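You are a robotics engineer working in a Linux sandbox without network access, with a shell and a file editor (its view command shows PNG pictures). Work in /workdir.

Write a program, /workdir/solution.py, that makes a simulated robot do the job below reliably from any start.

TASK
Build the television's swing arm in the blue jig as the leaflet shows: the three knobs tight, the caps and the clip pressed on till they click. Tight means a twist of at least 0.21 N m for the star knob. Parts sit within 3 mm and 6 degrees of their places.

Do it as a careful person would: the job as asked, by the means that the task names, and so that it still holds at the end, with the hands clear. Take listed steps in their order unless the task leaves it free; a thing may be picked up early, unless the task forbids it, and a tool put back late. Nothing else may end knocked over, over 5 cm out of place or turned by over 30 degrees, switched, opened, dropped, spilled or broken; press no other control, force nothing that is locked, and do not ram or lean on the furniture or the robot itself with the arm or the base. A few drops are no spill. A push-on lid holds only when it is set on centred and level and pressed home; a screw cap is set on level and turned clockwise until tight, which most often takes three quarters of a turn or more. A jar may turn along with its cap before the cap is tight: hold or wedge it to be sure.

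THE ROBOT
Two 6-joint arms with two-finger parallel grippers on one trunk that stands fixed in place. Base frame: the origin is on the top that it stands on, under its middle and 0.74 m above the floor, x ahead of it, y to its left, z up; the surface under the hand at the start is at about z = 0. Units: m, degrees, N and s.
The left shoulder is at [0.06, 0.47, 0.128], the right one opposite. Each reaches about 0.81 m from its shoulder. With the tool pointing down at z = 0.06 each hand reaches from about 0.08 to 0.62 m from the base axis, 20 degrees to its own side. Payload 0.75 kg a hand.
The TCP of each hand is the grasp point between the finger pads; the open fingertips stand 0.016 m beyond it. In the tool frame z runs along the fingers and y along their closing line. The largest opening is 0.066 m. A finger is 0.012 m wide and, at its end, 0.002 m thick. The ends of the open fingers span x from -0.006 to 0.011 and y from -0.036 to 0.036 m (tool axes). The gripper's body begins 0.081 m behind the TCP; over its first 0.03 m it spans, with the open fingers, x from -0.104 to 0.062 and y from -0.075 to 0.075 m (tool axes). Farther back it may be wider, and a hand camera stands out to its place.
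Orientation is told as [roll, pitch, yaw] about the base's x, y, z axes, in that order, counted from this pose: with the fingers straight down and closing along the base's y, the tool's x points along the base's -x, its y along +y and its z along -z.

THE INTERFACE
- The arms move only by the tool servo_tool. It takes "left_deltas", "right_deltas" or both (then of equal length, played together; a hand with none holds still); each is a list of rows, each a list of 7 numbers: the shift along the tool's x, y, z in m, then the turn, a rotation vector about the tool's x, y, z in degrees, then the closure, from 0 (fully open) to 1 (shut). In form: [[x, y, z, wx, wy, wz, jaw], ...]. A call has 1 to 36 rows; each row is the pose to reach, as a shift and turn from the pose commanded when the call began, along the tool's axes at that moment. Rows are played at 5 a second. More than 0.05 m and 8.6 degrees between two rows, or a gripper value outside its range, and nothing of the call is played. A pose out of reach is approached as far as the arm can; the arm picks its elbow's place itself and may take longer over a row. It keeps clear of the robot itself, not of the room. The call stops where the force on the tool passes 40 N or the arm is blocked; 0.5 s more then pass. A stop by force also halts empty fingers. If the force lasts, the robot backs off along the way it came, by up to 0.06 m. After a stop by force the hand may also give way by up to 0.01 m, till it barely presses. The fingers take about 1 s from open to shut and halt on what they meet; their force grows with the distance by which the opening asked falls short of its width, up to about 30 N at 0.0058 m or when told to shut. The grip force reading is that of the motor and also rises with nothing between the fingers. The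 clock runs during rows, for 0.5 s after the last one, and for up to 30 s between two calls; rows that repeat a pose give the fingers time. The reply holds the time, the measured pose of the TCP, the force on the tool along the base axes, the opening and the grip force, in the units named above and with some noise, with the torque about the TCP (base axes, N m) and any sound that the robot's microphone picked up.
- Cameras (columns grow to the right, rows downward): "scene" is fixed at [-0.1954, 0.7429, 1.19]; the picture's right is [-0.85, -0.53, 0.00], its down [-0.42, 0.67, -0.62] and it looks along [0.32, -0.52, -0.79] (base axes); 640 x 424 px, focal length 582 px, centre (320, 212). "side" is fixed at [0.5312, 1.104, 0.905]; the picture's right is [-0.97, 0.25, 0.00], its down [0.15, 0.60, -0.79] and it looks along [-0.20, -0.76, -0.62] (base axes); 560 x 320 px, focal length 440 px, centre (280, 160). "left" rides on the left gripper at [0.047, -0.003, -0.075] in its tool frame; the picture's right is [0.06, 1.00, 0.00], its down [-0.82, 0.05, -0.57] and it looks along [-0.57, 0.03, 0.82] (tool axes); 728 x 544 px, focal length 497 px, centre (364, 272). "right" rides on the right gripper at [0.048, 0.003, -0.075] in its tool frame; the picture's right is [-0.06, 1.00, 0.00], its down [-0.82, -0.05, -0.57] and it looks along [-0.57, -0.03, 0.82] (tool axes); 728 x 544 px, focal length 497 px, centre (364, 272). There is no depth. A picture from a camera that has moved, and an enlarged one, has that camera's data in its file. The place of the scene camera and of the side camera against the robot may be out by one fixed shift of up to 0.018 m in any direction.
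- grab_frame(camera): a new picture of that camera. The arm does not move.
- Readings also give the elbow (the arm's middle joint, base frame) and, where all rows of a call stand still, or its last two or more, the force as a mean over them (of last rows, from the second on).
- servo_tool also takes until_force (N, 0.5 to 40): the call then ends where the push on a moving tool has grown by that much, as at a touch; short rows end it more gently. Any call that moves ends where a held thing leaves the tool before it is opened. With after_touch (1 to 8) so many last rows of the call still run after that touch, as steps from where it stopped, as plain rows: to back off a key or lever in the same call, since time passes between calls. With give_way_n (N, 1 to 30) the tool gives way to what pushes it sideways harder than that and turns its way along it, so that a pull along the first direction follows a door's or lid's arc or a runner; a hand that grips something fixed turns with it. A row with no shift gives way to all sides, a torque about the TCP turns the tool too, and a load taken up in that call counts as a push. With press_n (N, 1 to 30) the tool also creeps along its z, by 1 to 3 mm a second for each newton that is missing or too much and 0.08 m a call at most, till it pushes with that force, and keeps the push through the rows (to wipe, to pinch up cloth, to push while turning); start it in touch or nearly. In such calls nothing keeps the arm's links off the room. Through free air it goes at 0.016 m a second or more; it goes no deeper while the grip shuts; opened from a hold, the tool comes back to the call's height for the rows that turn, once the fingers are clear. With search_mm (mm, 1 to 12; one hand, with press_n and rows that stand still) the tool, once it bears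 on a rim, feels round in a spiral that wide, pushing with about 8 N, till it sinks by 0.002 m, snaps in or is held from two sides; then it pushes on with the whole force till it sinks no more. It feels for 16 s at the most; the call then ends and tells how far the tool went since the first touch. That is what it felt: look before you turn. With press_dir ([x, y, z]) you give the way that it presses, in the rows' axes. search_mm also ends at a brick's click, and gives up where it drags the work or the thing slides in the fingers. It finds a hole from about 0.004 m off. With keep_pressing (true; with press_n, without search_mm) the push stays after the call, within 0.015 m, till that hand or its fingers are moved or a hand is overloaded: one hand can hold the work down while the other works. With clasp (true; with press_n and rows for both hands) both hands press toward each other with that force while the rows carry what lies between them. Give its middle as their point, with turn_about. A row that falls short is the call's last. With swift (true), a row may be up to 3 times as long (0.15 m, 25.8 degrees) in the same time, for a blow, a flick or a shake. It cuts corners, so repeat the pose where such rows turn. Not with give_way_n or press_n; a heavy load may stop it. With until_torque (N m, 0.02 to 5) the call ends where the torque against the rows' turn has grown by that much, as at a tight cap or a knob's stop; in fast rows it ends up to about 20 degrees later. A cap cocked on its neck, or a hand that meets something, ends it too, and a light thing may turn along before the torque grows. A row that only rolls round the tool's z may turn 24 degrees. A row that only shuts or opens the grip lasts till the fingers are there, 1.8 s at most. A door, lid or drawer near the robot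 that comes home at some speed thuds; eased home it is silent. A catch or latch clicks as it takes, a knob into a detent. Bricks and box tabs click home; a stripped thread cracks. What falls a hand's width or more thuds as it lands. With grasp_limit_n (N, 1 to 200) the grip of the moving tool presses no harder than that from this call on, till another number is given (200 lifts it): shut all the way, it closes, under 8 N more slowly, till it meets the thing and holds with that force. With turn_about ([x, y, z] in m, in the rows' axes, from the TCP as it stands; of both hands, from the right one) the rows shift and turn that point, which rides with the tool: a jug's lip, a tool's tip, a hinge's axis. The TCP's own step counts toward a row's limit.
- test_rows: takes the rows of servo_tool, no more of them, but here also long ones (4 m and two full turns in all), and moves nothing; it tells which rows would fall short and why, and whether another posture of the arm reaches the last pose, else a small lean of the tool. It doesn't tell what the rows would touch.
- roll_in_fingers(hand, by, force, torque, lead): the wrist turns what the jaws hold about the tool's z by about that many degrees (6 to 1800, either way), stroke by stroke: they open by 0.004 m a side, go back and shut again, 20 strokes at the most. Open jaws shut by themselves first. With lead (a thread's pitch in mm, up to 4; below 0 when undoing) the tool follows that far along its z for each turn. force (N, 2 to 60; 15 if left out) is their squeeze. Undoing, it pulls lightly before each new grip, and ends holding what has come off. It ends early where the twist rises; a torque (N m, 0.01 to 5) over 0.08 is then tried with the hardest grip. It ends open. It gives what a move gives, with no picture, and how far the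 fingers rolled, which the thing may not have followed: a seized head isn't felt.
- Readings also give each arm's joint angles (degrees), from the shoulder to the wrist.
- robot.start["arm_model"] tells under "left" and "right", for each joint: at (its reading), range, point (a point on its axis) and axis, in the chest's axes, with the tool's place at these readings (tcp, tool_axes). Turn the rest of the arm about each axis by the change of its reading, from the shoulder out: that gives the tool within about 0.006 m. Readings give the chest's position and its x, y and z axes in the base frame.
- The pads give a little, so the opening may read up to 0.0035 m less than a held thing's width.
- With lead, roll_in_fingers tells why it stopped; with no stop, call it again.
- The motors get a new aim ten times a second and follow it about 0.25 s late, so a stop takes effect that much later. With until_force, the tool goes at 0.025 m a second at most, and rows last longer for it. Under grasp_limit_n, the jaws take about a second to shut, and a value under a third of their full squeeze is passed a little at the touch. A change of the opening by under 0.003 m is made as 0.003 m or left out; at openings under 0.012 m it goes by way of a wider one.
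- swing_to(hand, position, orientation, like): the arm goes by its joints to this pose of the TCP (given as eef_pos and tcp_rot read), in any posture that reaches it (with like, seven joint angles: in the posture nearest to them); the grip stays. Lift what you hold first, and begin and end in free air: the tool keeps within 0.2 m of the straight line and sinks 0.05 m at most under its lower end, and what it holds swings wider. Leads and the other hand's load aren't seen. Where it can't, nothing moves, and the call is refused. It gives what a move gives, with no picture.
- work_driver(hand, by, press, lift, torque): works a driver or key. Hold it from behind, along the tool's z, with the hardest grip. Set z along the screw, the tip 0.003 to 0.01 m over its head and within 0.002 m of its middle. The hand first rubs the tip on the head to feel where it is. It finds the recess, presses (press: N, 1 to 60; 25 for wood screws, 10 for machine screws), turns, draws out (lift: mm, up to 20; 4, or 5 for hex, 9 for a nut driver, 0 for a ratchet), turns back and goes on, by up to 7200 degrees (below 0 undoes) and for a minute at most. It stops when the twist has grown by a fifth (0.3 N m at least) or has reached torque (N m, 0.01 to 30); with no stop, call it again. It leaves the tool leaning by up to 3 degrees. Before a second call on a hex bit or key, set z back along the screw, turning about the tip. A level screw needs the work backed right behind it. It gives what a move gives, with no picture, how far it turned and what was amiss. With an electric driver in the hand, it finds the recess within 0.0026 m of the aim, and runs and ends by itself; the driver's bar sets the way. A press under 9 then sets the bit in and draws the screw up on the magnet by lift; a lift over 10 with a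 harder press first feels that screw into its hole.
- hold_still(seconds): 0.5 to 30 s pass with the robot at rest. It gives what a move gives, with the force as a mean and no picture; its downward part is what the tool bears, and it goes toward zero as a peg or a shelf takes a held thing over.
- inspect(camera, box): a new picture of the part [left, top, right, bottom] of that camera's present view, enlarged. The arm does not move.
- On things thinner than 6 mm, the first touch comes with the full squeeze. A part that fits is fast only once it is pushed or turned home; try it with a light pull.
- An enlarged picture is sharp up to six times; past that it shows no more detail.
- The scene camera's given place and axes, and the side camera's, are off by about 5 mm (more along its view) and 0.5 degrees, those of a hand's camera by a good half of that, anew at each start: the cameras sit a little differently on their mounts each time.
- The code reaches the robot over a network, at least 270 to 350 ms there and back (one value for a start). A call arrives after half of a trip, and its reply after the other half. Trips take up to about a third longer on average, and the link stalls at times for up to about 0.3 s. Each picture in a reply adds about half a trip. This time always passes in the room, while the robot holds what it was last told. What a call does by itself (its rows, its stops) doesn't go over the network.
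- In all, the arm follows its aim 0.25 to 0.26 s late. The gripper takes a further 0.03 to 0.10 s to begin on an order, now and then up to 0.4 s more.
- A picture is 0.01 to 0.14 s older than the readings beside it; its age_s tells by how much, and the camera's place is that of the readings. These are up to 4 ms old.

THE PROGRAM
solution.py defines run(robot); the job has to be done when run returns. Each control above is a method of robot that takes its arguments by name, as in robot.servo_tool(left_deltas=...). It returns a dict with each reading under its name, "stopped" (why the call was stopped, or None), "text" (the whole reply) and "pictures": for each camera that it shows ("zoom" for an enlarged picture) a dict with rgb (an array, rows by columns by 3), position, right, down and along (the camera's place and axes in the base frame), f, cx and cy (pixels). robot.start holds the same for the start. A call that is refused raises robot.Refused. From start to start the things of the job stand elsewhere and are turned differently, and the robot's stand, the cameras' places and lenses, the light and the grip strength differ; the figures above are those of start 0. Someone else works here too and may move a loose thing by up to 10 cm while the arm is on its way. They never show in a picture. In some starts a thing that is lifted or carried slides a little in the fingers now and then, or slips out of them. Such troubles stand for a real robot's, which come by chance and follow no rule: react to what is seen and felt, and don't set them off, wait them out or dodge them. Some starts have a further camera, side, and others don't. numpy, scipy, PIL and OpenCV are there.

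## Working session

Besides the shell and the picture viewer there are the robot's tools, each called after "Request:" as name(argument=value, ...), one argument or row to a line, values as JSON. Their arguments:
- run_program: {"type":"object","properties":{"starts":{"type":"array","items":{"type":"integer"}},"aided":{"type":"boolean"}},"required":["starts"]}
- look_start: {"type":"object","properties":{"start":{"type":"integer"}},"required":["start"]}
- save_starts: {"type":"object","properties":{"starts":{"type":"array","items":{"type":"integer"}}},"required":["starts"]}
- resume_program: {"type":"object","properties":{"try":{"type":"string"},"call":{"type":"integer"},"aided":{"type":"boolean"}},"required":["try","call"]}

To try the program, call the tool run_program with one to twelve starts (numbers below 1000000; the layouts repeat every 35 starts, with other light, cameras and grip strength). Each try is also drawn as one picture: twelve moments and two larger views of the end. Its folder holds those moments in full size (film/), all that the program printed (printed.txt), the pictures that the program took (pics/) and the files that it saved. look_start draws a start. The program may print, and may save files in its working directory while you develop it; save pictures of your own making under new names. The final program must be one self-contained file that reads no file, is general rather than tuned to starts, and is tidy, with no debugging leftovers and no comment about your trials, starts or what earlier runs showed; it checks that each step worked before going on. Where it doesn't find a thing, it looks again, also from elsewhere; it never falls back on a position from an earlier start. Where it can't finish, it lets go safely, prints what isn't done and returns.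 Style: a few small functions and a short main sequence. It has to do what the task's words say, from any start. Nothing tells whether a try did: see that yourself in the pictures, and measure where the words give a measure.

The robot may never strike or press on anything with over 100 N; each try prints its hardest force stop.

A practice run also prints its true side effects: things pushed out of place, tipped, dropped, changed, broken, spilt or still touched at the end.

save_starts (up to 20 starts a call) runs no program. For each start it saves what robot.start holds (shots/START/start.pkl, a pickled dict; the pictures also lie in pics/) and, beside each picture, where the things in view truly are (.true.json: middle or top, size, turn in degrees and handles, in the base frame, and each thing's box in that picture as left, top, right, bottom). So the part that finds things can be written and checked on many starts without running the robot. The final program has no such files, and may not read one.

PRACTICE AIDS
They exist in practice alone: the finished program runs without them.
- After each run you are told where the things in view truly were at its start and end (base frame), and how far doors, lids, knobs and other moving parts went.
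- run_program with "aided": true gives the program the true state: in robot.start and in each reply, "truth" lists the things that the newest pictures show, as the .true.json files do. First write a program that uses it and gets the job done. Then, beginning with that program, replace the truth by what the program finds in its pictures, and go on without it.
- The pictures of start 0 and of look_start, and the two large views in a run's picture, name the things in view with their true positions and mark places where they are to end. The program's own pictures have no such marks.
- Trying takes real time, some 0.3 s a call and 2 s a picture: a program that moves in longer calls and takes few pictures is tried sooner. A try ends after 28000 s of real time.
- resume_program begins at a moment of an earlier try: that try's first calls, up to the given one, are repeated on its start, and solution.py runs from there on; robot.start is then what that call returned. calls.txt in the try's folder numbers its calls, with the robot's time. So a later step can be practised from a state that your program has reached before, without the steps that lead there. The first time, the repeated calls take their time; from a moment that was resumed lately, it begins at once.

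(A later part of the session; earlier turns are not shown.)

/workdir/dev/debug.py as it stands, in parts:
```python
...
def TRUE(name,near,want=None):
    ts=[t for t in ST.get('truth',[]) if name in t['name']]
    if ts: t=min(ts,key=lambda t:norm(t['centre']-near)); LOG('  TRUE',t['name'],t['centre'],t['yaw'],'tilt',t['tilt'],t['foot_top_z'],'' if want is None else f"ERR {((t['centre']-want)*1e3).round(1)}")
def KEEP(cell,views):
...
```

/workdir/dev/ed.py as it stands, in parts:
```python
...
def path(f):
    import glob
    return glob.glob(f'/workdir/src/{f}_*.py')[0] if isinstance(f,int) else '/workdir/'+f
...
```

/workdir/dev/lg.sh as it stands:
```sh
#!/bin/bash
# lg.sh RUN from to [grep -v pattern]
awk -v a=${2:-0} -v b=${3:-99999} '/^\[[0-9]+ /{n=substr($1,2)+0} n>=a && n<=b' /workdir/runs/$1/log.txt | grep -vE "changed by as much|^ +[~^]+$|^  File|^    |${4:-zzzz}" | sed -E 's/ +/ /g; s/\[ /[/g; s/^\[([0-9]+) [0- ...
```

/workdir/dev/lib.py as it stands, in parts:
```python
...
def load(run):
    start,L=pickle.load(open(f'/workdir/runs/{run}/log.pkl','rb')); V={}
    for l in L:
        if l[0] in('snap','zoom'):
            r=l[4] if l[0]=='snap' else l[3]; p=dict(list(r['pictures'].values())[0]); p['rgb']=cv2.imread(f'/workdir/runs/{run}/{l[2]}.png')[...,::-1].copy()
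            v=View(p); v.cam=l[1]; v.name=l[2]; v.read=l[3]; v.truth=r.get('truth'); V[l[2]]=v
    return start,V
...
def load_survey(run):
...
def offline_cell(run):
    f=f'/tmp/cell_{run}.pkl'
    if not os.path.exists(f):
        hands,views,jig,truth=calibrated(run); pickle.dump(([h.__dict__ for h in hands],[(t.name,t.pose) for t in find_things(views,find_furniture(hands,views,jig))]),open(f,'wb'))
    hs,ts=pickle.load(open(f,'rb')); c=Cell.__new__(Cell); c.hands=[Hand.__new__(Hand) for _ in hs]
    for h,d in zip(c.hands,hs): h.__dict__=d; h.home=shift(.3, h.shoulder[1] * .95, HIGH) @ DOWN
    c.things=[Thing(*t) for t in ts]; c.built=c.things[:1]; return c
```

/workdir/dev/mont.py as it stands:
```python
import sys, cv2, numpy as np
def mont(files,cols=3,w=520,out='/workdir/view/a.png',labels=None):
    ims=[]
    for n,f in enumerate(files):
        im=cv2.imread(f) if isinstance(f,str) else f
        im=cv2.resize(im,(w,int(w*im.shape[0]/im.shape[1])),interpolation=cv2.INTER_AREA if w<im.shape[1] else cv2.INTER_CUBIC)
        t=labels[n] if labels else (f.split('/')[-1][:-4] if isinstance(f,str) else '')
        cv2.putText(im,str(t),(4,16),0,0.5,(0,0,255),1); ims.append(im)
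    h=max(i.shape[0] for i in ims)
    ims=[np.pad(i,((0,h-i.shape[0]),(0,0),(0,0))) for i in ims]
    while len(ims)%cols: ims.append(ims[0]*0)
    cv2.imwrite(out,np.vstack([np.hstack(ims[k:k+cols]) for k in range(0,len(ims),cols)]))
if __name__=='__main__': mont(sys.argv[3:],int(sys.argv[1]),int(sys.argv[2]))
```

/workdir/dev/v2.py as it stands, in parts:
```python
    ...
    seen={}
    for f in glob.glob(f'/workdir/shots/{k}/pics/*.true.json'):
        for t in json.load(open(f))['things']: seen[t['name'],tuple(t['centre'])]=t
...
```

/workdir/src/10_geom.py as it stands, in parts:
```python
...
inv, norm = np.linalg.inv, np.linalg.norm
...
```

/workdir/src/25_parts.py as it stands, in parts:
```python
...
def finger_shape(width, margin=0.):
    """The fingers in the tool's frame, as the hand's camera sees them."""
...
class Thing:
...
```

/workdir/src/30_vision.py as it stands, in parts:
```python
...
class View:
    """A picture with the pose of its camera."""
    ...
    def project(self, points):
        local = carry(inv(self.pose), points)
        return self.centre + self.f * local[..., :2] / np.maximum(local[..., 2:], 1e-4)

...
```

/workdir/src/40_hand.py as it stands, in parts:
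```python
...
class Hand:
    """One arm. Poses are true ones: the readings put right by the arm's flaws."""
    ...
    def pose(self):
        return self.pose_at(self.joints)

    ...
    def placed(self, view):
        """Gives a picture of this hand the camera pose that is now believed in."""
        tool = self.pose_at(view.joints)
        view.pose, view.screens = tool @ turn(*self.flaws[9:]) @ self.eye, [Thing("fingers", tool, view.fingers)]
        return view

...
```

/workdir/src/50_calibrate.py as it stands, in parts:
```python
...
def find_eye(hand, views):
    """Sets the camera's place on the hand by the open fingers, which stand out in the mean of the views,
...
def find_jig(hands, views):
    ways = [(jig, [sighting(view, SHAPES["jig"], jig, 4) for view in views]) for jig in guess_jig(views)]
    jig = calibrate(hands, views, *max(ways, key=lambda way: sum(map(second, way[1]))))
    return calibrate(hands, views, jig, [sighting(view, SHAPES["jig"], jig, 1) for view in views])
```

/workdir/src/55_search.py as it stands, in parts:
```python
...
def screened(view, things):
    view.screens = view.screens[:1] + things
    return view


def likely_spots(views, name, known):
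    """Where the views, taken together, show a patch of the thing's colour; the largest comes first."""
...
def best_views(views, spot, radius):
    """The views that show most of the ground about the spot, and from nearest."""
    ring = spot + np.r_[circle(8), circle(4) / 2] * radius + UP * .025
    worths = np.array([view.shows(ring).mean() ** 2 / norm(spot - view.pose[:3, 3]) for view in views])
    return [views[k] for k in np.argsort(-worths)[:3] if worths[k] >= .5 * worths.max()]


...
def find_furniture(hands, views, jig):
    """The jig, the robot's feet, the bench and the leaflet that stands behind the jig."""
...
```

Request:
run_program(
  starts=[9,13,15,17,19,23,27,20,11,26],
  aided=true,
)

```text
start 9: the program ran to its end; ended at 186 s after 83 calls; force stops 0; side effects: none; picture: runs/024_start9/film.png
truly, at the start (base frame, m): nylon washer middle [0.317, -0.244, 0.02], turned 87.0 degrees; flanged bush middle [0.487, 0.082, 0.012], turned 158.0 degrees; long arm middle [0.128, 0.06, 0.035], turned 85.0 degrees; steel washer middle [0.381, -0.248, 0.02], turned 87.0 degrees; nylon washer middle [0.314, -0.308, 0.02], turned 87.0 degrees; flanged bush middle [0.157, -0.093, 0.012], turned -55.0 degrees; short arm middle [0.294, 0.434, 0.035], turned -1.0 degrees; steel washer middle [0.378, -0.312, 0.02], turned 87.0 degrees; nylon washer middle [0.31, -0.372, 0.02], turned 87.0 degrees; flanged bush middle [0.248, -0.393, 0.012], turned 32.0 degrees; swivel head middle [0.139, 0.29, 0.02], turned -87.0 degrees; steel washer middle [0.374, -0.376, 0.02], turned 87.0 degrees; television plate middle [0.524, 0.542, 0.011], turned 74.0 degrees; star knob middle [0.437, -0.006, 0.009], turned -104.0 degrees; star knob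 middle [0.623, -0.261, 0.009], turned -109.0 degrees; star knob middle [0.495, -0.138, 0.009], turned -59.0 degrees
truly, at the end (base frame, m): nylon washer middle [0.317, -0.244, 0.02], turned 87.0 degrees; flanged bush middle [0.487, 0.082, 0.012], turned 158.0 degrees; long arm middle [0.128, 0.06, 0.035], turned 85.0 degrees; steel washer middle [0.381, -0.248, 0.02], turned 87.0 degrees; nylon washer middle [0.314, -0.308, 0.02], turned 87.0 degrees; flanged bush middle [0.157, -0.093, 0.012], turned -55.0 degrees; short arm middle [0.294, 0.434, 0.035], turned -1.0 degrees; steel washer middle [0.378, -0.312, 0.02], turned 87.0 degrees; nylon washer middle [0.31, -0.372, 0.02], turned 87.0 degrees; flanged bush middle [0.248, -0.393, 0.012], turned 32.0 degrees; swivel head middle [0.139, 0.29, 0.02], turned -87.0 degrees; steel washer middle [0.374, -0.376, 0.02], turned 87.0 degrees; television plate middle [0.521, 0.549, 0.013], turned -59.0 degrees; star knob middle [0.437, -0.006, 0.009], turned -104.0 degrees; star knob middle [0.623, -0.261, 0.009], turned -109.0 degrees; star knob middle [0.495, -0.138, 0.009], turned -59.0 degrees

start 13: the program ran to its end; ended at 197 s after 84 calls; force stops 0; side effects: none; picture: runs/024_start13/film.png
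truly, at the start (base frame, m): nylon washer middle [0.242, -0.2, 0.02], turned 94.0 degrees; flanged bush middle [0.396, -0.198, 0.012], turned 150.0 degrees; long arm middle [0.204, 0.392, 0.035], turned -93.0 degrees; steel washer middle [0.306, -0.195, 0.02], turned 94.0 degrees; nylon washer middle [0.246, -0.263, 0.02], turned 94.0 degrees; flanged bush middle [0.474, -0.217, 0.012], turned 158.0 degrees; short arm middle [0.215, 0.185, 0.035], turned -114.0 degrees; steel washer middle [0.31, -0.259, 0.02], turned 94.0 degrees; nylon washer middle [0.25, -0.327, 0.02], turned 94.0 degrees; flanged bush middle [0.428, -0.342, 0.012], turned -78.0 degrees; swivel head middle [0.349, 0.441, 0.02], turned -3.0 degrees; steel washer middle [0.314, -0.323, 0.02], turned 94.0 degrees; television plate middle [0.358, 0.319, 0.011], turned -90.0 degrees; star knob middle [0.156, -0.236, 0.009], turned 83.0 degrees; star knob middle [0.533, -0.122, 0.009], turned 48.0 degrees; star knob middle [0.584, -0.223, 0.009], turned -105.0 degrees
truly, at the end (base frame, m): nylon washer middle [0.242, -0.2, 0.02], turned 94.0 degrees; flanged bush middle [0.396, -0.198, 0.012], turned 150.0 degrees; long arm middle [0.204, 0.392, 0.035], turned -93.0 degrees; steel washer middle [0.306, -0.195, 0.02], turned 94.0 degrees; nylon washer middle [0.246, -0.263, 0.02], turned 94.0 degrees; flanged bush middle [0.474, -0.217, 0.012], turned 158.0 degrees; short arm middle [0.215, 0.185, 0.035], turned -114.0 degrees; steel washer middle [0.31, -0.259, 0.02], turned 94.0 degrees; nylon washer middle [0.25, -0.327, 0.02], turned 94.0 degrees; flanged bush middle [0.428, -0.342, 0.012], turned -78.0 degrees; swivel head middle [0.349, 0.441, 0.02], turned -3.0 degrees; steel washer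 middle [0.314, -0.323, 0.02], turned 94.0 degrees; television plate middle [0.116, 0.062, 0.013], turned -62.0 degrees; star knob middle [0.156, -0.236, 0.009], turned 83.0 degrees; star knob middle [0.533, -0.122, 0.009], turned 48.0 degrees; star knob middle [0.584, -0.223, 0.009], turned -105.0 degrees

start 15: the program ran to its end; ended at 228 s after 90 calls; force stops 0; side effects: none; picture: runs/024_start15/film.png
truly, at the start (base frame, m): nylon washer middle [0.132, -0.192, 0.02], turned 113.0 degrees; flanged bush middle [0.347, -0.371, 0.012], turned 88.0 degrees; long arm middle [0.143, 0.193, 0.035], turned 115.0 degrees; steel washer middle [0.191, -0.167, 0.02], turned 113.0 degrees; nylon washer middle [0.157, -0.251, 0.02], turned 113.0 degrees; flanged bush middle [0.598, -0.303, 0.012], turned 27.0 degrees; short arm middle [0.439, 0.206, 0.035], turned 100.0 degrees; steel washer middle [0.216, -0.225, 0.02], turned 113.0 degrees; nylon washer middle [0.182, -0.31, 0.02], turned 113.0 degrees; flanged bush middle [0.424, -0.381, 0.012], turned -138.0 degrees; swivel head middle [0.258, 0.452, 0.02], turned 36.0 degrees; steel washer middle [0.241, -0.284, 0.02], turned 113.0 degrees; television plate middle [0.313, 0.263, 0.011], turned -44.0 degrees; star knob middle [0.181, -0.043, 0.009], turned 105.0 degrees; star knob middle [0.373, -0.319, 0.009], turned 28.0 degrees; star knob middle [0.37, -0.467, 0.009], turned 43.0 degrees
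truly, at the end (base frame, m): nylon washer middle [0.132, -0.192, 0.02], turned 113.0 degrees; flanged bush middle [0.347, -0.371, 0.012], turned 88.0 degrees; long arm middle [0.143, 0.193, 0.035], turned 115.0 degrees; steel washer middle [0.191, -0.167, 0.02], turned 113.0 degrees; nylon washer middle [0.157, -0.251, 0.02], turned 113.0 degrees; flanged bush middle [0.598, -0.303, 0.012], turned 27.0 degrees; short arm middle [0.439, 0.206, 0.035], turned 100.0 degrees; steel washer middle [0.216, -0.225, 0.02], turned 113.0 degrees; nylon washer middle [0.182, -0.31, 0.02], turned 113.0 degrees; flanged bush middle [0.424, -0.381, 0.012], turned -138.0 degrees; swivel head middle [0.258, 0.452, 0.02], turned 36.0 degrees; steel washer middle [0.241, -0.284, 0.02], turned 113.0 degrees; television plate middle [0.124, 0.026, 0.013], turned -62.0 degrees; star knob middle [0.181, -0.043, 0.009], turned 105.0 degrees; star knob middle [0.373, -0.319, 0.009], turned 28.0 degrees; star knob middle [0.37, -0.467, 0.009], turned 43.0 degrees

start 17: the program ran to its end; ended at 212 s after 87 calls; force stops 0; side effects: none; picture: runs/024_start17/film.png
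truly, at the start (base frame, m): nylon washer middle [0.211, -0.164, 0.02], turned 52.0 degrees; flanged bush middle [0.376, -0.198, 0.012], turned 170.0 degrees; long arm middle [0.446, 0.309, 0.035], turned -40.0 degrees; steel washer middle [0.261, -0.204, 0.02], turned 52.0 degrees; nylon washer middle [0.171, -0.214, 0.02], turned 52.0 degrees; flanged bush middle [0.209, -0.092, 0.012], turned -77.0 degrees; short arm middle [0.158, 0.243, 0.035], turned -35.0 degrees; steel washer middle [0.221, -0.254, 0.02], turned 52.0 degrees; nylon washer middle [0.131, -0.265, 0.02], turned 52.0 degrees; flanged bush middle [0.531, -0.154, 0.012], turned 137.0 degrees; swivel head middle [0.232, 0.405, 0.02], turned -153.0 degrees; steel washer middle [0.181, -0.304, 0.02], turned 52.0 degrees; television plate middle [0.457, 0.402, 0.011], turned -109.0 degrees; star knob middle [0.471, -0.033, 0.009], turned 46.0 degrees; star knob middle [0.567, -0.348, 0.009], turned 100.0 degrees; star knob middle [0.448, -0.101, 0.009], turned -125.0 degrees
truly, at the end (base frame, m): nylon washer middle [0.211, -0.164, 0.02], turned 52.0 degrees; flanged bush middle [0.376, -0.198, 0.012], turned 170.0 degrees; long arm middle [0.446, 0.309, 0.035], turned -40.0 degrees; steel washer middle [0.261, -0.204, 0.02], turned 52.0 degrees; nylon washer middle [0.171, -0.214, 0.02], turned 52.0 degrees; flanged bush middle [0.209, -0.092, 0.012], turned -77.0 degrees; short arm middle [0.158, 0.243, 0.035], turned -35.0 degrees; steel washer middle [0.221, -0.254, 0.02], turned 52.0 degrees; nylon washer middle [0.131, -0.265, 0.02], turned 52.0 degrees; flanged bush middle [0.531, -0.154, 0.012], turned 137.0 degrees; swivel head middle [0.232, 0.405, 0.02], turned -153.0 degrees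; steel washer middle [0.181, -0.304, 0.02], turned 52.0 degrees; television plate middle [0.124, -0.089, 0.013], turned -118.0 degrees; star knob middle [0.471, -0.033, 0.009], turned 46.0 degrees; star knob middle [0.567, -0.348, 0.009], turned 100.0 degrees; star knob middle [0.448, -0.101, 0.009], turned -125.0 degrees

start 19: the program ran to its end; ended at 208 s after 84 calls; force stops 0; side effects: none; picture: runs/024_start19/film.png
truly, at the start (base frame, m): nylon washer middle [0.265, -0.23, 0.02], turned 82.0 degrees; flanged bush middle [0.114, -0.081, 0.012], turned 136.0 degrees; long arm middle [0.521, 0.345, 0.035], turned -1.0 degrees; steel washer middle [0.328, -0.238, 0.02], turned 82.0 degrees; nylon washer middle [0.257, -0.293, 0.02], turned 82.0 degrees; flanged bush middle [0.54, -0.281, 0.012], turned 32.0 degrees; short arm middle [0.21, 0.348, 0.035], turned 115.0 degrees; steel washer middle [0.32, -0.302, 0.02], turned 82.0 degrees; nylon washer middle [0.248, -0.357, 0.02], turned 82.0 degrees; flanged bush middle [0.423, -0.227, 0.012], turned -79.0 degrees; swivel head middle [0.277, 0.505, 0.02], turned -73.0 degrees; steel washer middle [0.312, -0.365, 0.02], turned 82.0 degrees; television plate middle [0.491, 0.202, 0.015], turned -150.0 degrees; star knob middle [0.158, -0.326, 0.009], turned 57.0 degrees; star knob middle [0.475, -0.143, 0.009], turned 5.0 degrees; star knob middle [0.448, -0.077, 0.009], turned 93.0 degrees
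truly, at the end (base frame, m): nylon washer middle [0.265, -0.23, 0.02], turned 82.0 degrees; flanged bush middle [0.114, -0.081, 0.012], turned 136.0 degrees; long arm middle [0.521, 0.345, 0.035], turned -1.0 degrees; steel washer middle [0.328, -0.238, 0.02], turned 82.0 degrees; nylon washer middle [0.257, -0.293, 0.02], turned 82.0 degrees; flanged bush middle [0.54, -0.281, 0.012], turned 32.0 degrees; short arm middle [0.21, 0.348, 0.035], turned 115.0 degrees; steel washer middle [0.32, -0.302, 0.02], turned 82.0 degrees; nylon washer middle [0.248, -0.357, 0.02], turned 82.0 degrees; flanged bush middle [0.423, -0.227, 0.012], turned -79.0 degrees; swivel head middle [0.277, 0.505, 0.02], turned -73.0 degrees; steel washer middle [0.312, -0.365, 0.02], turned 82.0 degrees; television plate middle [0.109, 0.083, 0.013], turned -118.0 degrees; star knob middle [0.158, -0.326, 0.009], turned 57.0 degrees; star knob middle [0.475, -0.143, 0.009], turned 5.0 degrees; star knob middle [0.448, -0.077, 0.009], turned 93.0 degrees

start 23: the program ran to its end; ended at 196 s after 85 calls; force stops 0; side effects: none; picture: runs/024_start23/film.png
truly, at the start (base frame, m): nylon washer middle [0.204, -0.4, 0.02], turned 91.0 degrees; flanged bush middle [0.491, -0.284, 0.012], turned 88.0 degrees; long arm middle [0.306, 0.178, 0.035], turned -64.0 degrees; steel washer middle [0.268, -0.399, 0.02], turned 91.0 degrees; nylon washer middle [0.205, -0.464, 0.02], turned 91.0 degrees; flanged bush middle [0.192, -0.239, 0.012], turned -97.0 degrees; short arm middle [0.144, 0.278, 0.035], turned 155.0 degrees; steel washer middle [0.269, -0.463, 0.02], turned 91.0 degrees; nylon washer middle [0.207, -0.528, 0.02], turned 91.0 degrees; flanged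 bush middle [0.524, -0.4, 0.012], turned -58.0 degrees; swivel head middle [0.134, 0.072, 0.02], turned -34.0 degrees; steel washer middle [0.271, -0.527, 0.02], turned 91.0 degrees; television plate middle [0.302, 0.356, 0.015], turned 83.0 degrees; star knob middle [0.468, -0.566, 0.009], turned -14.0 degrees; star knob middle [0.394, -0.562, 0.009], turned 177.0 degrees; star knob middle [0.358, -0.439, 0.009], turned -178.0 degrees
truly, at the end (base frame, m): nylon washer middle [0.204, -0.4, 0.02], turned 91.0 degrees; flanged bush middle [0.491, -0.284, 0.012], turned 88.0 degrees; long arm middle [0.306, 0.178, 0.035], turned -64.0 degrees; steel washer middle [0.268, -0.399, 0.02], turned 91.0 degrees; nylon washer middle [0.205, -0.464, 0.02], turned 91.0 degrees; flanged bush middle [0.192, -0.239, 0.012], turned -97.0 degrees; short arm middle [0.144, 0.278, 0.035], turned 155.0 degrees; steel washer middle [0.269, -0.463, 0.02], turned 91.0 degrees; nylon washer middle [0.207, -0.528, 0.02], turned 91.0 degrees; flanged bush middle [0.524, -0.4, 0.012], turned -58.0 degrees; swivel head middle [0.134, 0.072, 0.02], turned -34.0 degrees; steel washer middle [0.271, -0.527, 0.02], turned 91.0 degrees; television plate middle [0.3, 0.356, 0.013], turned 91.0 degrees; star knob middle [0.468, -0.566, 0.009], turned -14.0 degrees; star knob middle [0.394, -0.562, 0.009], turned 177.0 degrees; star knob middle [0.358, -0.439, 0.009], turned -178.0 degrees

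start 27: the program ran to its end; ended at 205 s after 87 calls; force stops 0; side effects: none; picture: runs/024_start27/film.png
truly, at the start (base frame, m): nylon washer middle [0.321, -0.342, 0.02], turned 94.0 degrees; flanged bush middle [0.205, -0.024, 0.012], turned 102.0 degrees; long arm middle [0.111, 0.263, 0.035], turned 91.0 degrees; steel washer middle [0.385, -0.337, 0.02], turned 94.0 degrees; nylon washer middle [0.326, -0.405, 0.02], turned 94.0 degrees; flanged bush middle [0.232, -0.281, 0.012], turned 8.0 degrees; short arm middle [0.337, 0.227, 0.035], turned -178.0 degrees; steel washer middle [0.389, -0.401, 0.02], turned 94.0 degrees; nylon washer middle [0.33, -0.469, 0.02], turned 94.0 degrees; flanged bush middle [0.478, -0.072, 0.012], turned 137.0 degrees; swivel head middle [0.234, 0.307, 0.02], turned -135.0 degrees; steel washer middle [0.394, -0.465, 0.02], turned 94.0 degrees; television plate middle [0.404, 0.406, 0.015], turned -147.0 degrees; star knob middle [0.479, -0.253, 0.009], turned 150.0 degrees; star knob middle [0.384, -0.263, 0.009], turned -159.0 degrees; star knob middle [0.114, -0.317, 0.009], turned 146.0 degrees
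truly, at the end (base frame, m): nylon washer middle [0.321, -0.342, 0.02], turned 94.0 degrees; flanged bush middle [0.205, -0.024, 0.012], turned 102.0 degrees; long arm middle [0.111, 0.263, 0.035], turned 91.0 degrees; steel washer middle [0.385, -0.337, 0.02], turned 94.0 degrees; nylon washer middle [0.326, -0.405, 0.02], turned 94.0 degrees; flanged bush middle [0.232, -0.281, 0.012], turned 8.0 degrees; short arm middle [0.337, 0.227, 0.035], turned -178.0 degrees; steel washer middle [0.389, -0.401, 0.02], turned 94.0 degrees; nylon washer middle [0.33, -0.469, 0.02], turned 94.0 degrees; flanged bush middle [0.478, -0.072, 0.012], turned 137.0 degrees; swivel head middle [0.234, 0.307, 0.02], turned -135.0 degrees; steel washer middle [0.394, -0.465, 0.02], turned 94.0 degrees; television plate middle [0.109, 0.09, 0.013], turned 150.0 degrees; star knob middle [0.479, -0.253, 0.009], turned 150.0 degrees; star knob middle [0.384, -0.263, 0.009], turned -159.0 degrees; star knob middle [0.114, -0.317, 0.009], turned 146.0 degrees

start 20: the program ran to its end; ended at 136 s after 60 calls; force stops 0; side effects: none; picture: runs/024_start20/film.png
truly, at the start (base frame, m): nylon washer middle [0.263, -0.298, 0.02], turned 91.0 degrees; flanged bush middle [0.498, -0.015, 0.012], turned -136.0 degrees; long arm middle [0.117, 0.111, 0.035], turned -90.0 degrees; steel washer middle [0.327, -0.297, 0.02], turned 91.0 degrees; nylon washer middle [0.264, -0.362, 0.02], turned 91.0 degrees; flanged bush middle [0.482, -0.264, 0.012], turned 103.0 degrees; short arm middle [0.275, 0.291, 0.035], turned -130.0 degrees; steel washer middle [0.328, -0.361, 0.02], turned 91.0 degrees; nylon washer middle [0.265, -0.426, 0.02], turned 91.0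 degrees; flanged bush middle [0.128, -0.259, 0.012], turned -88.0 degrees; swivel head middle [0.45, 0.488, 0.02], turned -43.0 degrees; steel washer middle [0.329, -0.425, 0.02], turned 91.0 degrees; television plate middle [0.445, 0.277, 0.017], turned 155.0 degrees; star knob middle [0.491, -0.153, 0.009], turned -141.0 degrees; star knob middle [0.632, -0.322, 0.009], turned 65.0 degrees; star knob middle [0.472, -0.073, 0.009], turned -26.0 degrees
truly, at the end (base frame, m): nylon washer middle [0.263, -0.298, 0.02], turned 91.0 degrees; flanged bush middle [0.498, -0.015, 0.012], turned -136.0 degrees; long arm middle [0.117, 0.111, 0.035], turned -90.0 degrees; steel washer middle [0.327, -0.297, 0.02], turned 91.0 degrees; nylon washer middle [0.264, -0.362, 0.02], turned 91.0 degrees; flanged bush middle [0.482, -0.264, 0.012], turned 103.0 degrees; short arm middle [0.275, 0.291, 0.035], turned -130.0 degrees; steel washer middle [0.328, -0.361, 0.02], turned 91.0 degrees; nylon washer middle [0.265, -0.426, 0.02], turned 91.0 degrees; flanged bush middle [0.128, -0.259, 0.012], turned -88.0 degrees; swivel head middle [0.45, 0.488, 0.02], turned -43.0 degrees; steel washer middle [0.329, -0.425, 0.02], turned 91.0 degrees; television plate middle [0.445, 0.277, 0.017], turned 155.0 degrees; star knob middle [0.491, -0.153, 0.009], turned -141.0 degrees; star knob middle [0.632, -0.322, 0.009], turned 65.0 degrees; star knob middle [0.472, -0.073, 0.009], turned -26.0 degrees

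start 11: the program ran to its end; ended at 207 s after 84 calls; force stops 0; side effects: none; picture: runs/024_start11/film.png
truly, at the start (base frame, m): nylon washer middle [0.306, -0.252, 0.02], turned 105.0 degrees; flanged bush middle [0.439, -0.083, 0.012], turned 126.0 degrees; long arm middle [0.445, 0.289, 0.035], turned 94.0 degrees; steel washer middle [0.368, -0.236, 0.02], turned 105.0 degrees; nylon washer middle [0.322, -0.314, 0.02], turned 105.0 degrees; flanged bush middle [0.509, -0.292, 0.012], turned -121.0 degrees; short arm middle [0.132, 0.21, 0.035], turned -88.0 degrees; steel washer middle [0.384, -0.298, 0.02], turned 105.0 degrees; nylon washer middle [0.339, -0.376, 0.02], turned 105.0 degrees; flanged bush middle [0.587, -0.361, 0.012], turned 139.0 degrees; swivel head middle [0.258, 0.401, 0.02], turned -178.0 degrees; steel washer middle [0.401, -0.36, 0.02], turned 105.0 degrees; television plate middle [0.284, 0.468, 0.013], turned 164.0 degrees; star knob middle [0.591, -0.137, 0.009], turned -173.0 degrees; star knob middle [0.517, -0.073, 0.009], turned 171.0 degrees; star knob middle [0.18, -0.307, 0.009], turned 107.0 degrees
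truly, at the end (base frame, m): nylon washer middle [0.306, -0.252, 0.02], turned 105.0 degrees; flanged bush middle [0.439, -0.083, 0.012], turned 126.0 degrees; long arm middle [0.445, 0.289, 0.035], turned 94.0 degrees; steel washer middle [0.368, -0.236, 0.02], turned 105.0 degrees; nylon washer middle [0.322, -0.314, 0.02], turned 105.0 degrees; flanged bush middle [0.509, -0.292, 0.012], turned -121.0 degrees; short arm middle [0.132, 0.21, 0.035], turned -88.0 degrees; steel washer middle [0.384, -0.298, 0.02], turned 105.0 degrees; nylon washer middle [0.339, -0.376, 0.02], turned 105.0 degrees; flanged bush middle [0.587, -0.361, 0.012], turned 139.0 degrees; swivel head middle [0.26, 0.41, 0.02], turned 178.0 degrees; steel washer middle [0.401, -0.36, 0.02], turned 105.0 degrees; television plate middle [0.133, 0.067, 0.013], turned -143.0 degrees; star knob middle [0.591, -0.137, 0.009], turned -173.0 degrees; star knob middle [0.517, -0.073, 0.009], turned 171.0 degrees; star knob middle [0.18, -0.307, 0.009], turned 107.0 degrees

start 26: the program ran to its end; ended at 213 s after 87 calls; force stops 0; side effects: none; picture: runs/024_start26/film.png
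truly, at the start (base frame, m): nylon washer middle [0.276, -0.217, 0.02], turned 83.0 degrees; flanged bush middle [0.486, 0.021, 0.012], turned -68.0 degrees; long arm middle [0.242, 0.571, 0.035], turned 79.0 degrees; steel washer middle [0.34, -0.224, 0.02], turned 83.0 degrees; nylon washer middle [0.269, -0.28, 0.02], turned 83.0 degrees; flanged bush middle [0.277, -0.459, 0.012], turned 155.0 degrees; short arm middle [0.093, 0.1, 0.035], turned 20.0 degrees; steel washer middle [0.333, -0.287, 0.02], turned 83.0 degrees; nylon washer middle [0.262, -0.344, 0.02], turned 83.0 degrees; flanged bush middle [0.157, -0.133, 0.012], turned 15.0 degrees; swivel head middle [0.419, 0.578, 0.02], turned 14.0 degrees; steel washer middle [0.325, -0.351, 0.02], turned 83.0 degrees; television plate middle [0.431, 0.458, 0.013], turned 178.0 degrees; star knob middle [0.139, -0.225, 0.009], turned -121.0 degrees; star knob middle [0.508, -0.196, 0.009], turned -78.0 degrees; star knob middle [0.428, -0.431, 0.009], turned -32.0 degrees
truly, at the end (base frame, m): nylon washer middle [0.276, -0.217, 0.02], turned 83.0 degrees; flanged bush middle [0.486, 0.021, 0.012], turned -68.0 degrees; long arm middle [0.242, 0.571, 0.035], turned 79.0 degrees; steel washer middle [0.34, -0.224, 0.02], turned 83.0 degrees; nylon washer middle [0.269, -0.28, 0.02], turned 83.0 degrees; flanged bush middle [0.277, -0.459, 0.012], turned 155.0 degrees; short arm middle [0.093, 0.1, 0.035], turned 20.0 degrees; steel washer middle [0.333, -0.287, 0.02], turned 83.0 degrees; nylon washer middle [0.262, -0.344, 0.02], turned 83.0 degrees; flanged bush middle [0.157, -0.133, 0.012], turned 15.0 degrees; swivel head middle [0.419, 0.578, 0.02], turned 14.0 degrees; steel washer middle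 [0.325, -0.351, 0.02], turned 83.0 degrees; television plate middle [0.106, -0.065, 0.013], turned -44.0 degrees; star knob middle [0.139, -0.225, 0.009], turned -121.0 degrees; star knob middle [0.508, -0.196, 0.009], turned -78.0 degrees; star knob middle [0.428, -0.431, 0.009], turned -32.0 degrees
```

```bash
cd /workdir; for r in 9 13 15 17 19 23 27 20 11 26; do echo "== $r"; dev/lg.sh 024_start$r | grep -E "plate|PLATE|TRUE|width|pinch |SOUND|STOP|LOST|rror|rack" | grep -v a_pinch | sed 's/(array(//g; s/television plate//' | cut -c1-130; done
```

```text
== 9
54 rack [[0.529, 0.398, 0.011]), 0.63)]
54 plate [[0.523, 0.542, 0.008]), 0.71)]
54 TRUE [0.524, 0.542, 0.011] 74.0 114
61 plate [[0.523, 0.542, 0.009]), 0.6)]
61 PLATE [0.523 0.542 0.009] [0.904 0.003 -0.428]
61 TRUE  [0.524, 0.542, 0.011] 74.0 tilt 114 [-0.02, 0.042] 
65 pinch [-1.2 0.4 -0.8 -0.1 0.2 -0.1] [2.3 -1.6 5. ]
66 width 0.0071 [-0.3 2.6 -0.8 0.7 -0.1 -0.3] [2.9 -3. 7.5]
83 plate [[0.52 , 0.549, 0.01 ]), 0.63)]
83 PLATE [0.52 0.549 0.01 ] [-1. 0.003 0.009]
83 TRUE  [0.521, 0.549, 0.013] -59.0 tilt 90 [0.0, 0.026] 
== 13
54 rack [[0.463, 0.452, 0.008]), 0.79)]
54 plate [[0.355, 0.305, 0.029]), 0.55)]
54 TRUE [0.358, 0.319, 0.011] -90.0 114
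61 plate [[0.355, 0.315, 0.008]), 0.59), [0.34 , 0.039, 0.018]), 0.52), [0.335, 0.143, 0.032]), 0.37)]
61 PLATE [0.355 0.315 0.008] [0.921 -0.003 0.391]
61 TRUE  [0.358, 0.319, 0.011] -90.0 tilt 114 [-0.02, 0.042] 
65 pinch [-0.4 -0.4 -0.3 0. 0.1 -0.1] [2.2 1.6 4.9]
66 width 0.0101 [-0.3 -2. -0.4 -0.3 0.2 0.3] [-1. 2.1 6.8]
84 plate [[0.114, 0.055, 0.011]), 0.62), [0.264, -0.227, 0.021]), 0.43)]
84 PLATE [0.114 0.055 0.011] [-1. 0.004 0.014]
84 TRUE  [0.116, 0.062, 0.013] -62.0 tilt 90 [0.0, 0.026] 
== 15
54 rack [[0.469, 0.358, 0.012]), 0.76)]
54 plate [[0.315, 0.267, 0.01 ]), 0.7)]
54 TRUE [0.313, 0.263, 0.011] -44.0 114
62 plate [[0.316, 0.267, 0.008]), 0.65), [0.302, 0.051, 0.017]), 0.46), [0.485, 0.355, 0.011]), 0.35)]
62 PLATE [0.316 0.267 0.008] [0.907 -0.001 -0.422]
62 TRUE  [0.313, 0.263, 0.011] -44.0 tilt 114 [-0.02, 0.042] 
68 pinch [-0.2 -0.3 -0.8 0.3 -0.1 -0.3] [-7.9 3.5 3.4]
69 width 0.0065 [2.4 -2.4 2. -0.5 -0.4 -0.1] [-3.6 2.8 2.3]
90 plate [[0.124, 0.03 , 0.009]), 0.6), [0.18 , -0.196, 0.017]), 0.38)]
90 PLATE [0.124 0.03 0.009] [-1. 0.017 -0.003]
90 TRUE  [0.124, 0.026, 0.013] -62.0 tilt 90 [0.0, 0.026] 
== 17
54 rack [[0.417, 0.493, 0.01 ]), 0.81)]
54 plate [[0.457, 0.402, 0.008]), 0.75), [0.182, -0.272, 0.017]), 0.38)]
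54 TRUE [0.457, 0.402, 0.011] -109.0 114
61 plate [[0.456, 0.404, 0.008]), 0.64)]
61 PLATE [0.456 0.404 0.008] [0.922 0.003 -0.386]
61 TRUE  [0.457, 0.402, 0.011] -109.0 tilt 114 [-0.02, 0.042] 
66 pinch [-2.9 -0.2 -1.5 -0.3 0.5 -0.1] [9.1 3.8 -0.6]
67 width 0.0061 [-2.6 -2.9 0.2 -1. 0.4 -0.1] [2.7 0.9 3. ]
87 plate [[0.123, -0.09 , 0.011]), 0.59)]
87 PLATE [0.123 -0.09 0.011] [-1. 0.013 -0.008]
87 TRUE  [0.124, -0.089, 0.013] -118.0 tilt 90 [0.0, 0.026] 
== 19
54 rack [[0.468, 0.455, 0.01 ]), 0.83)]
54 plate [[0.28 , -0.348, 0.02 ]), 0.37)]
54 TRUE [0.491, 0.202, 0.015] -150.0 61
61 plate [[0.494, 0.203, 0.012]), 0.61), [0.445, 0.444, 0.02 ]), 0.42)]
61 PLATE [0.494 0.203 0.012] [0.865 -0.018 -0.501]
61 TRUE  [0.491, 0.202, 0.015] -150.0 tilt 61 [-0.02, 0.05] 
66 pinch [-0.9 -0.8 -0.4 0.1 0. 0.1] [7. -3. 3.7]
67 width 0.0176 [-1. -1. 0.2 0. -0. 0.2] [6.9 -1.7 10.9]
84 plate [[0.109, 0.084, 0.01 ]), 0.63), [0.283, -0.259, 0.018]), 0.43)]
84 PLATE [0.109 0.084 0.01 ] [-1. -0.004 -0.017]
84 TRUE  [0.109, 0.083, 0.013] -118.0 tilt 90 [0.0, 0.026] 
== 23
54 rack [[0.466, 0.253, 0.011]), 0.8)]
54 plate [[0.301, 0.351, 0.009]), 0.55), [0.449, 0.25 , 0.015]), 0.35)]
54 TRUE [0.302, 0.356, 0.015] 83.0 61
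61 plate [[0.301, 0.354, 0.012]), 0.78)]
61 PLATE [0.301 0.354 0.012] [0.866 -0.003 0.499]
61 TRUE  [0.302, 0.356, 0.015] 83.0 tilt 61 [-0.02, 0.05] 
66 pinch [0.8 -0.4 0.3 -0. -0.4 0.2] [0.9 -3.4 5.2]
67 width 0.0062 [1.8 1. 0. 0.2 -0.2 0. ] [-0.8 -0.9 7. ]
85 plate [[0.299, 0.354, 0.01 ]), 0.69)]
85 PLATE [0.299 0.354 0.01 ] [-1. -0.011 -0.01 ]
85 TRUE  [0.3, 0.356, 0.013] 91.0 tilt 90 [0.0, 0.026] 
== 27
54 rack [[0.469, 0.356, 0.01 ]), 0.61)]
54 plate []
54 TRUE [0.404, 0.406, 0.015] -147.0 61
62 plate [[0.406, 0.406, 0.015]), 0.72)]
62 PLATE [0.406 0.406 0.015] [0.864 -0.002 0.504]
62 TRUE  [0.404, 0.406, 0.015] -147.0 tilt 61 [-0.02, 0.05] 
67 pinch [-0. 0.5 -1.3 -0.2 0.4 0.3] [17.8 0.7 -2.5]
68 width 0.0058 [-0.6 -1.8 3.6 -0.4 -0.1 0.1] [9.6 0.5 1.5]
87 plate [[0.109, 0.09 , 0.009]), 0.67)]
87 PLATE [0.109 0.09 0.009] [-1. -0.014 -0.015]
87 TRUE  [0.109, 0.09, 0.013] 150.0 tilt 90 [0.0, 0.026] 
== 20
54 rack [[0.43 , 0.36 , 0.011]), 0.81)]
54 plate [[0.447, 0.28 , 0.016]), 0.69)]
54 TRUE [0.445, 0.277, 0.017] 155.0 95
60 plate [[0.447, 0.28 , 0.016]), 0.66)]
60 PLATE [0.447 0.28 0.016] [-0.997 0.002 -0.078]
60 TRUE  [0.445, 0.277, 0.017] 155.0 tilt 95 [0.0, 0.034] 
== 11
54 rack [[0.465, 0.455, 0.009]), 0.86)]
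54 plate [[0.282, 0.469, 0.004]), 0.55)]
54 TRUE [0.284, 0.468, 0.013] 164.0 91
61 plate [[0.281, 0.464, 0.007]), 0.48), [0.312, 0.228, 0.021]), 0.45), [0.453, 0.209, 0.023]), 0.36)]
61 PLATE [0.281 0.464 0.007] [1. -0.004 0.019]
61 TRUE  [0.284, 0.468, 0.013] 164.0 tilt 91 [0.0, 0.026] 
65 pinch [-0.2 0.9 0.3 0.3 -0.2 0.1] [2.7 5.1 6.8]
66 width 0.0152 [-0.2 -1.5 1.5 -0.6 -0.4 0.1] [1.6 3.3 11. ]
84 plate [[0.131, 0.067, -0.012]), 0.56), [0.318, -0.246, 0.026]), 0.38)]
84 PLATE [0.131 0.067 -0.012] [0.999 0.01 -0.032]
84 TRUE  [0.133, 0.067, 0.013] -143.0 tilt 90 [0.0, 0.026] 
<run_path>.Trouble: no hand can turn the plate over
== 26
54 rack []
54 plate [[0.434, 0.461, 0.013]), 0.77), [0.294, -0.33 , 0.019]), 0.38)]
54 TRUE [0.431, 0.458, 0.013] 178.0 86
62 plate [[0.434, 0.458, 0.012]), 0.5)]
62 PLATE [0.434 0.458 0.012] [0.998 0.008 -0.068]
62 TRUE  [0.431, 0.458, 0.013] 178.0 tilt 86 [-0.003, 0.029] 
67 pinch [-0.6 0.2 0.6 -0.1 -0.1 -0.1] [1.7 -3.1 3.8]
68 width 0.0121 [-0.2 1.9 2. 0.5 -0.3 -0.3] [1.7 -2.1 7.5]
87 plate [[0.106, -0.063, 0.011]), 0.67), [0.302, 0.188, 0.025]), 0.36)]
87 PLATE [0.106 -0.063 0.011] [-1. -0.002 -0. ]
87 TRUE  [0.106, -0.065, 0.013] -44.0 tilt 90 [0.0, 0.026] 
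```

```bash
cd /workdir/dev; ls ../runs/*/survey.pkl | cut -d/ -f3 | tr '\n' ' '; cat >> lib.py <<'E'
def surveyed(run):
    """calibrated views (cached), furniture, truth"""
    f=f'/tmp/cal_{run}.pkl'; hands,V,truth=load_survey(run); views=sum(V.values(),[])
    if not os.path.exists(f):
        for h in hands: find_eye(h,V[h]); [h.placed(v) for v in V[h]]
        furn=find_furniture(hands,views,find_jig(hands,views)); pickle.dump(([(h.flaws,h.eye,h.cast) for h in hands],[(t.name,t.pose) for t in furn]),open(f,'wb'))
    hs,ts=pickle.load(open(f,'rb'))
    for h,d in zip(hands,hs): h.flaws,h.eye,h.cast=d; [h.placed(v) for v in V[h]]
    return views,[Thing(*t) for t in ts],truth
def kept(f):
    d=pickle.load(open(f,'rb')); vs=[]
    for e in d['views']:
        v=View(dict(rgb=cv2.imdecode(e['png'],1),f=e['f'],cx=0,cy=0,position=(0,0,0),right=(1,0,0),down=(0,1,0),along=(0,0,1))); v.centre=e['centre']; v.pose=e['pose']
        v.screens=[Thing(n,p,finger_shape(e['width'],.8)) for n,p in e['screens']]; v.hand=Hand.__new__(Hand); v.hand.cast=e['cast']; vs.append(v)
    return vs,[Thing(*t) for t in d['things']],d['truth']
def first_state(run):
    fs=sorted(glob.glob(f'/workdir/runs/{run}/state/*.pkl'),key=lambda f:int(os.path.basename(f)[:-4]))
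    return [Thing(*t) for t in pickle.load(open(fs[0],'rb'))['things']] if fs else offline_cell(run).things
E
cat > v10.py <<'E'
from lib import *
ims=[]
for run in sys.argv[1:]:
    views,furn,truth=surveyed(run); known=[t for t in first_state(run) if t.name!='plate']
    tp=[t for t in truth if 'television' in t['name']][0]; c=np.array(tp['centre'])
    spots=likely_spots([screened(v,known) for v in views],'plate',known); d=norm((spots-c)[:,:2],axis=1)
    print(run,tp['tilt'],'spots',len(spots),(d[:9]*1e3).round())
    for v in (best_views(views,c*(1,1,0),.05)*3)[:3]:
        u,w=v.project(c).astype(int); r=int(v.f*.1/norm(c-v.pose[:3,3])); im=np.pad(v.rgb[...,::-1],((400,400),(400,400),(0,0)))
        ims.append(im[400+w-r:400+w+r,400+u-r:400+u+r].copy())
mont(ims,6,250)
E
python3 v10.py 024_start19 024_start27 024_start13 011_start5 011_start8 010_start16
```

```text
010_start16 010_start26 011_start0 011_start11 011_start12 011_start21 011_start22 011_start3 011_start5 011_start8 012_start12 012_start8 016_start0 016_start12 016_start3 016_start8 017_start0 017_start12 017_start3 017_start7 017_start8 018_start12 018_start3 018_start7 024_start11 024_start13 024_start15 024_start17 024_start19 024_start20 024_start23 024_start26 024_start27 024_start9 024_start19 61 spots 9 [230.  75. 475. 319. 623. 226. 382. 470. 484.]
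024_start27 61 spots 12 [374. 103. 612. 632. 726. 288. 888.  55. 641.]
024_start13 114 spots 9 [196. 683. 424. 466. 100.  49. 148. 499. 932.]
011_start5 114 spots 11 [383. 773. 201. 934. 656. 658. 334.  55. 452.]
011_start8 61 spots 9 [450.  60.  76. 614. 321. 743. 889. 317. 786.]
010_start16 106 spots 13 [ 50. 341. 661. 527. 818. 212. 564. 188. 545.]
```

View /workdir/view/a.png

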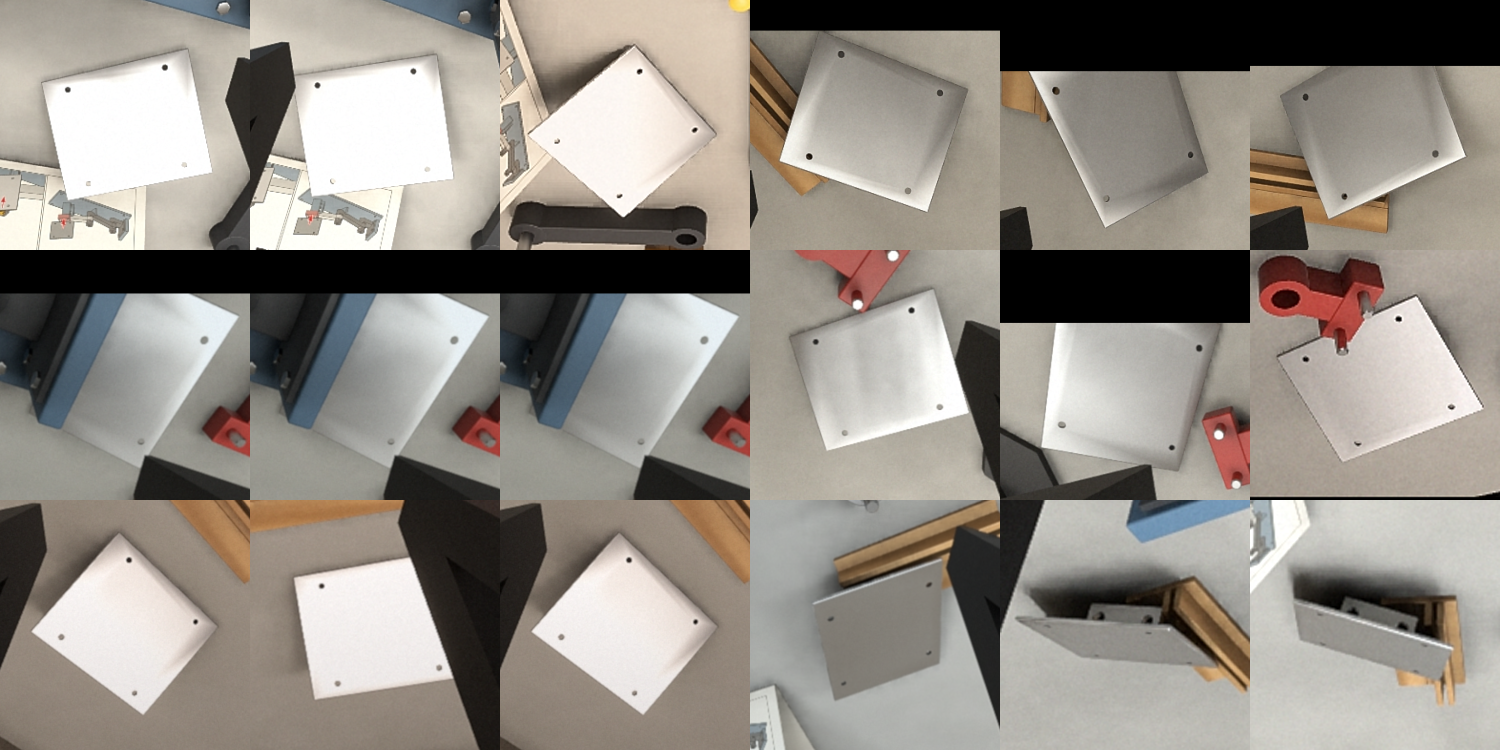

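```bash
cd /workdir/dev; python3 - <<'E'
from lib import *
ims=[]
for k in range(35):
    fs=glob.glob(f'/workdir/shots/{k}/pics/*.true.json'); done=0
    for f in sorted(fs,reverse=True):
        d=json.load(open(f)); d=d if isinstance(d,list) else d.get('things',d)
        for t in d:
            if 'television' in t['name']:
                if not done and t['tilt'] not in(90,114,61) or not done and t['foot_top_z'][1]>.051: print(k,{a:t[a] for a in('centre','yaw','tilt','foot_top_z')})
                done=1
                if k in(3,16,24,28) and ('scene' in f or 'side' in f or 'left' in f):
                    l,tp,r,b=t['box']; im=np.pad(cv2.imread(f.replace('.true.json','.png')),((300,300),(300,300),(0,0))); c=int((l+r)/2)+300,int((tp+b)/2)+300; h=int(max(r-l,b-tp)); ims.append(im[c[1]-h:c[1]+h,c[0]-h:c[0]+h].copy()); print(f[-30:])
mont(ims,5,300)
E
```

```text
hots/3/pics/000_side.true.json
ots/3/pics/000_scene.true.jsonTraceback (most recent call last):
  File "<stdin>", line 12, in <module>
KeyError: 'box'
```

```bash
cd /workdir/dev; python3 - <<'E'
from lib import *
ims=[]
for k in range(35):
    fs=glob.glob(f'/workdir/shots/{k}/pics/*.true.json'); done=0
    for f in sorted(fs,reverse=True):
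        d=json.load(open(f)); d=d if isinstance(d,list) else d.get('things',d)
        for t in d:
            if 'television' in t['name']:
                if not done and (t['tilt'] not in(90,114,61) or t['foot_top_z'][1]>.051): print(k,{a:t[a] for a in('centre','yaw','tilt','foot_top_z')})
                done=1
                if k in(3,16,24,28) and 'box' in t:
                    l,tp,r,b=t['box']; im=np.pad(cv2.imread(f.replace('.true.json','.png')),((300,300),(300,300),(0,0))); c=int((l+r)/2)+300,int((tp+b)/2)+300; h=int(max(r-l,b-tp)); ims.append(im[c[1]-h:c[1]+h,c[0]-h:c[0]+h].copy()); print(f[-30:])
mont(ims,5,300)
E
```

```text
hots/3/pics/000_side.true.json
ots/3/pics/000_scene.true.json
11 {'centre': [0.284, 0.468, 0.013], 'yaw': 164.0, 'tilt': 91, 'foot_top_z': [0.0, 0.026]}
16 {'centre': [0.499, 0.307, 0.017], 'yaw': 40.0, 'tilt': 106, 'foot_top_z': [-0.02, 0.054]}
ots/16/pics/000_side.true.json
ts/16/pics/000_scene.true.json
ots/16/pics/000_left.true.json
20 {'centre': [0.445, 0.277, 0.017], 'yaw': 155.0, 'tilt': 95, 'foot_top_z': [0.0, 0.034]}
24 {'centre': [0.639, 0.55, 0.017], 'yaw': 160.0, 'tilt': 92, 'foot_top_z': [0.0, 0.033]}
ots/24/pics/000_side.true.json
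ts/24/pics/000_scene.true.json
ots/24/pics/000_left.true.json
26 {'centre': [0.431, 0.458, 0.013], 'yaw': 178.0, 'tilt': 86, 'foot_top_z': [-0.003, 0.029]}
28 {'centre': [0.565, 0.294, 0.017], 'yaw': 148.0, 'tilt': 88, 'foot_top_z': [0.0, 0.033]}
ots/28/pics/000_side.true.json
ts/28/pics/000_scene.true.json
ots/28/pics/000_left.true.json
```

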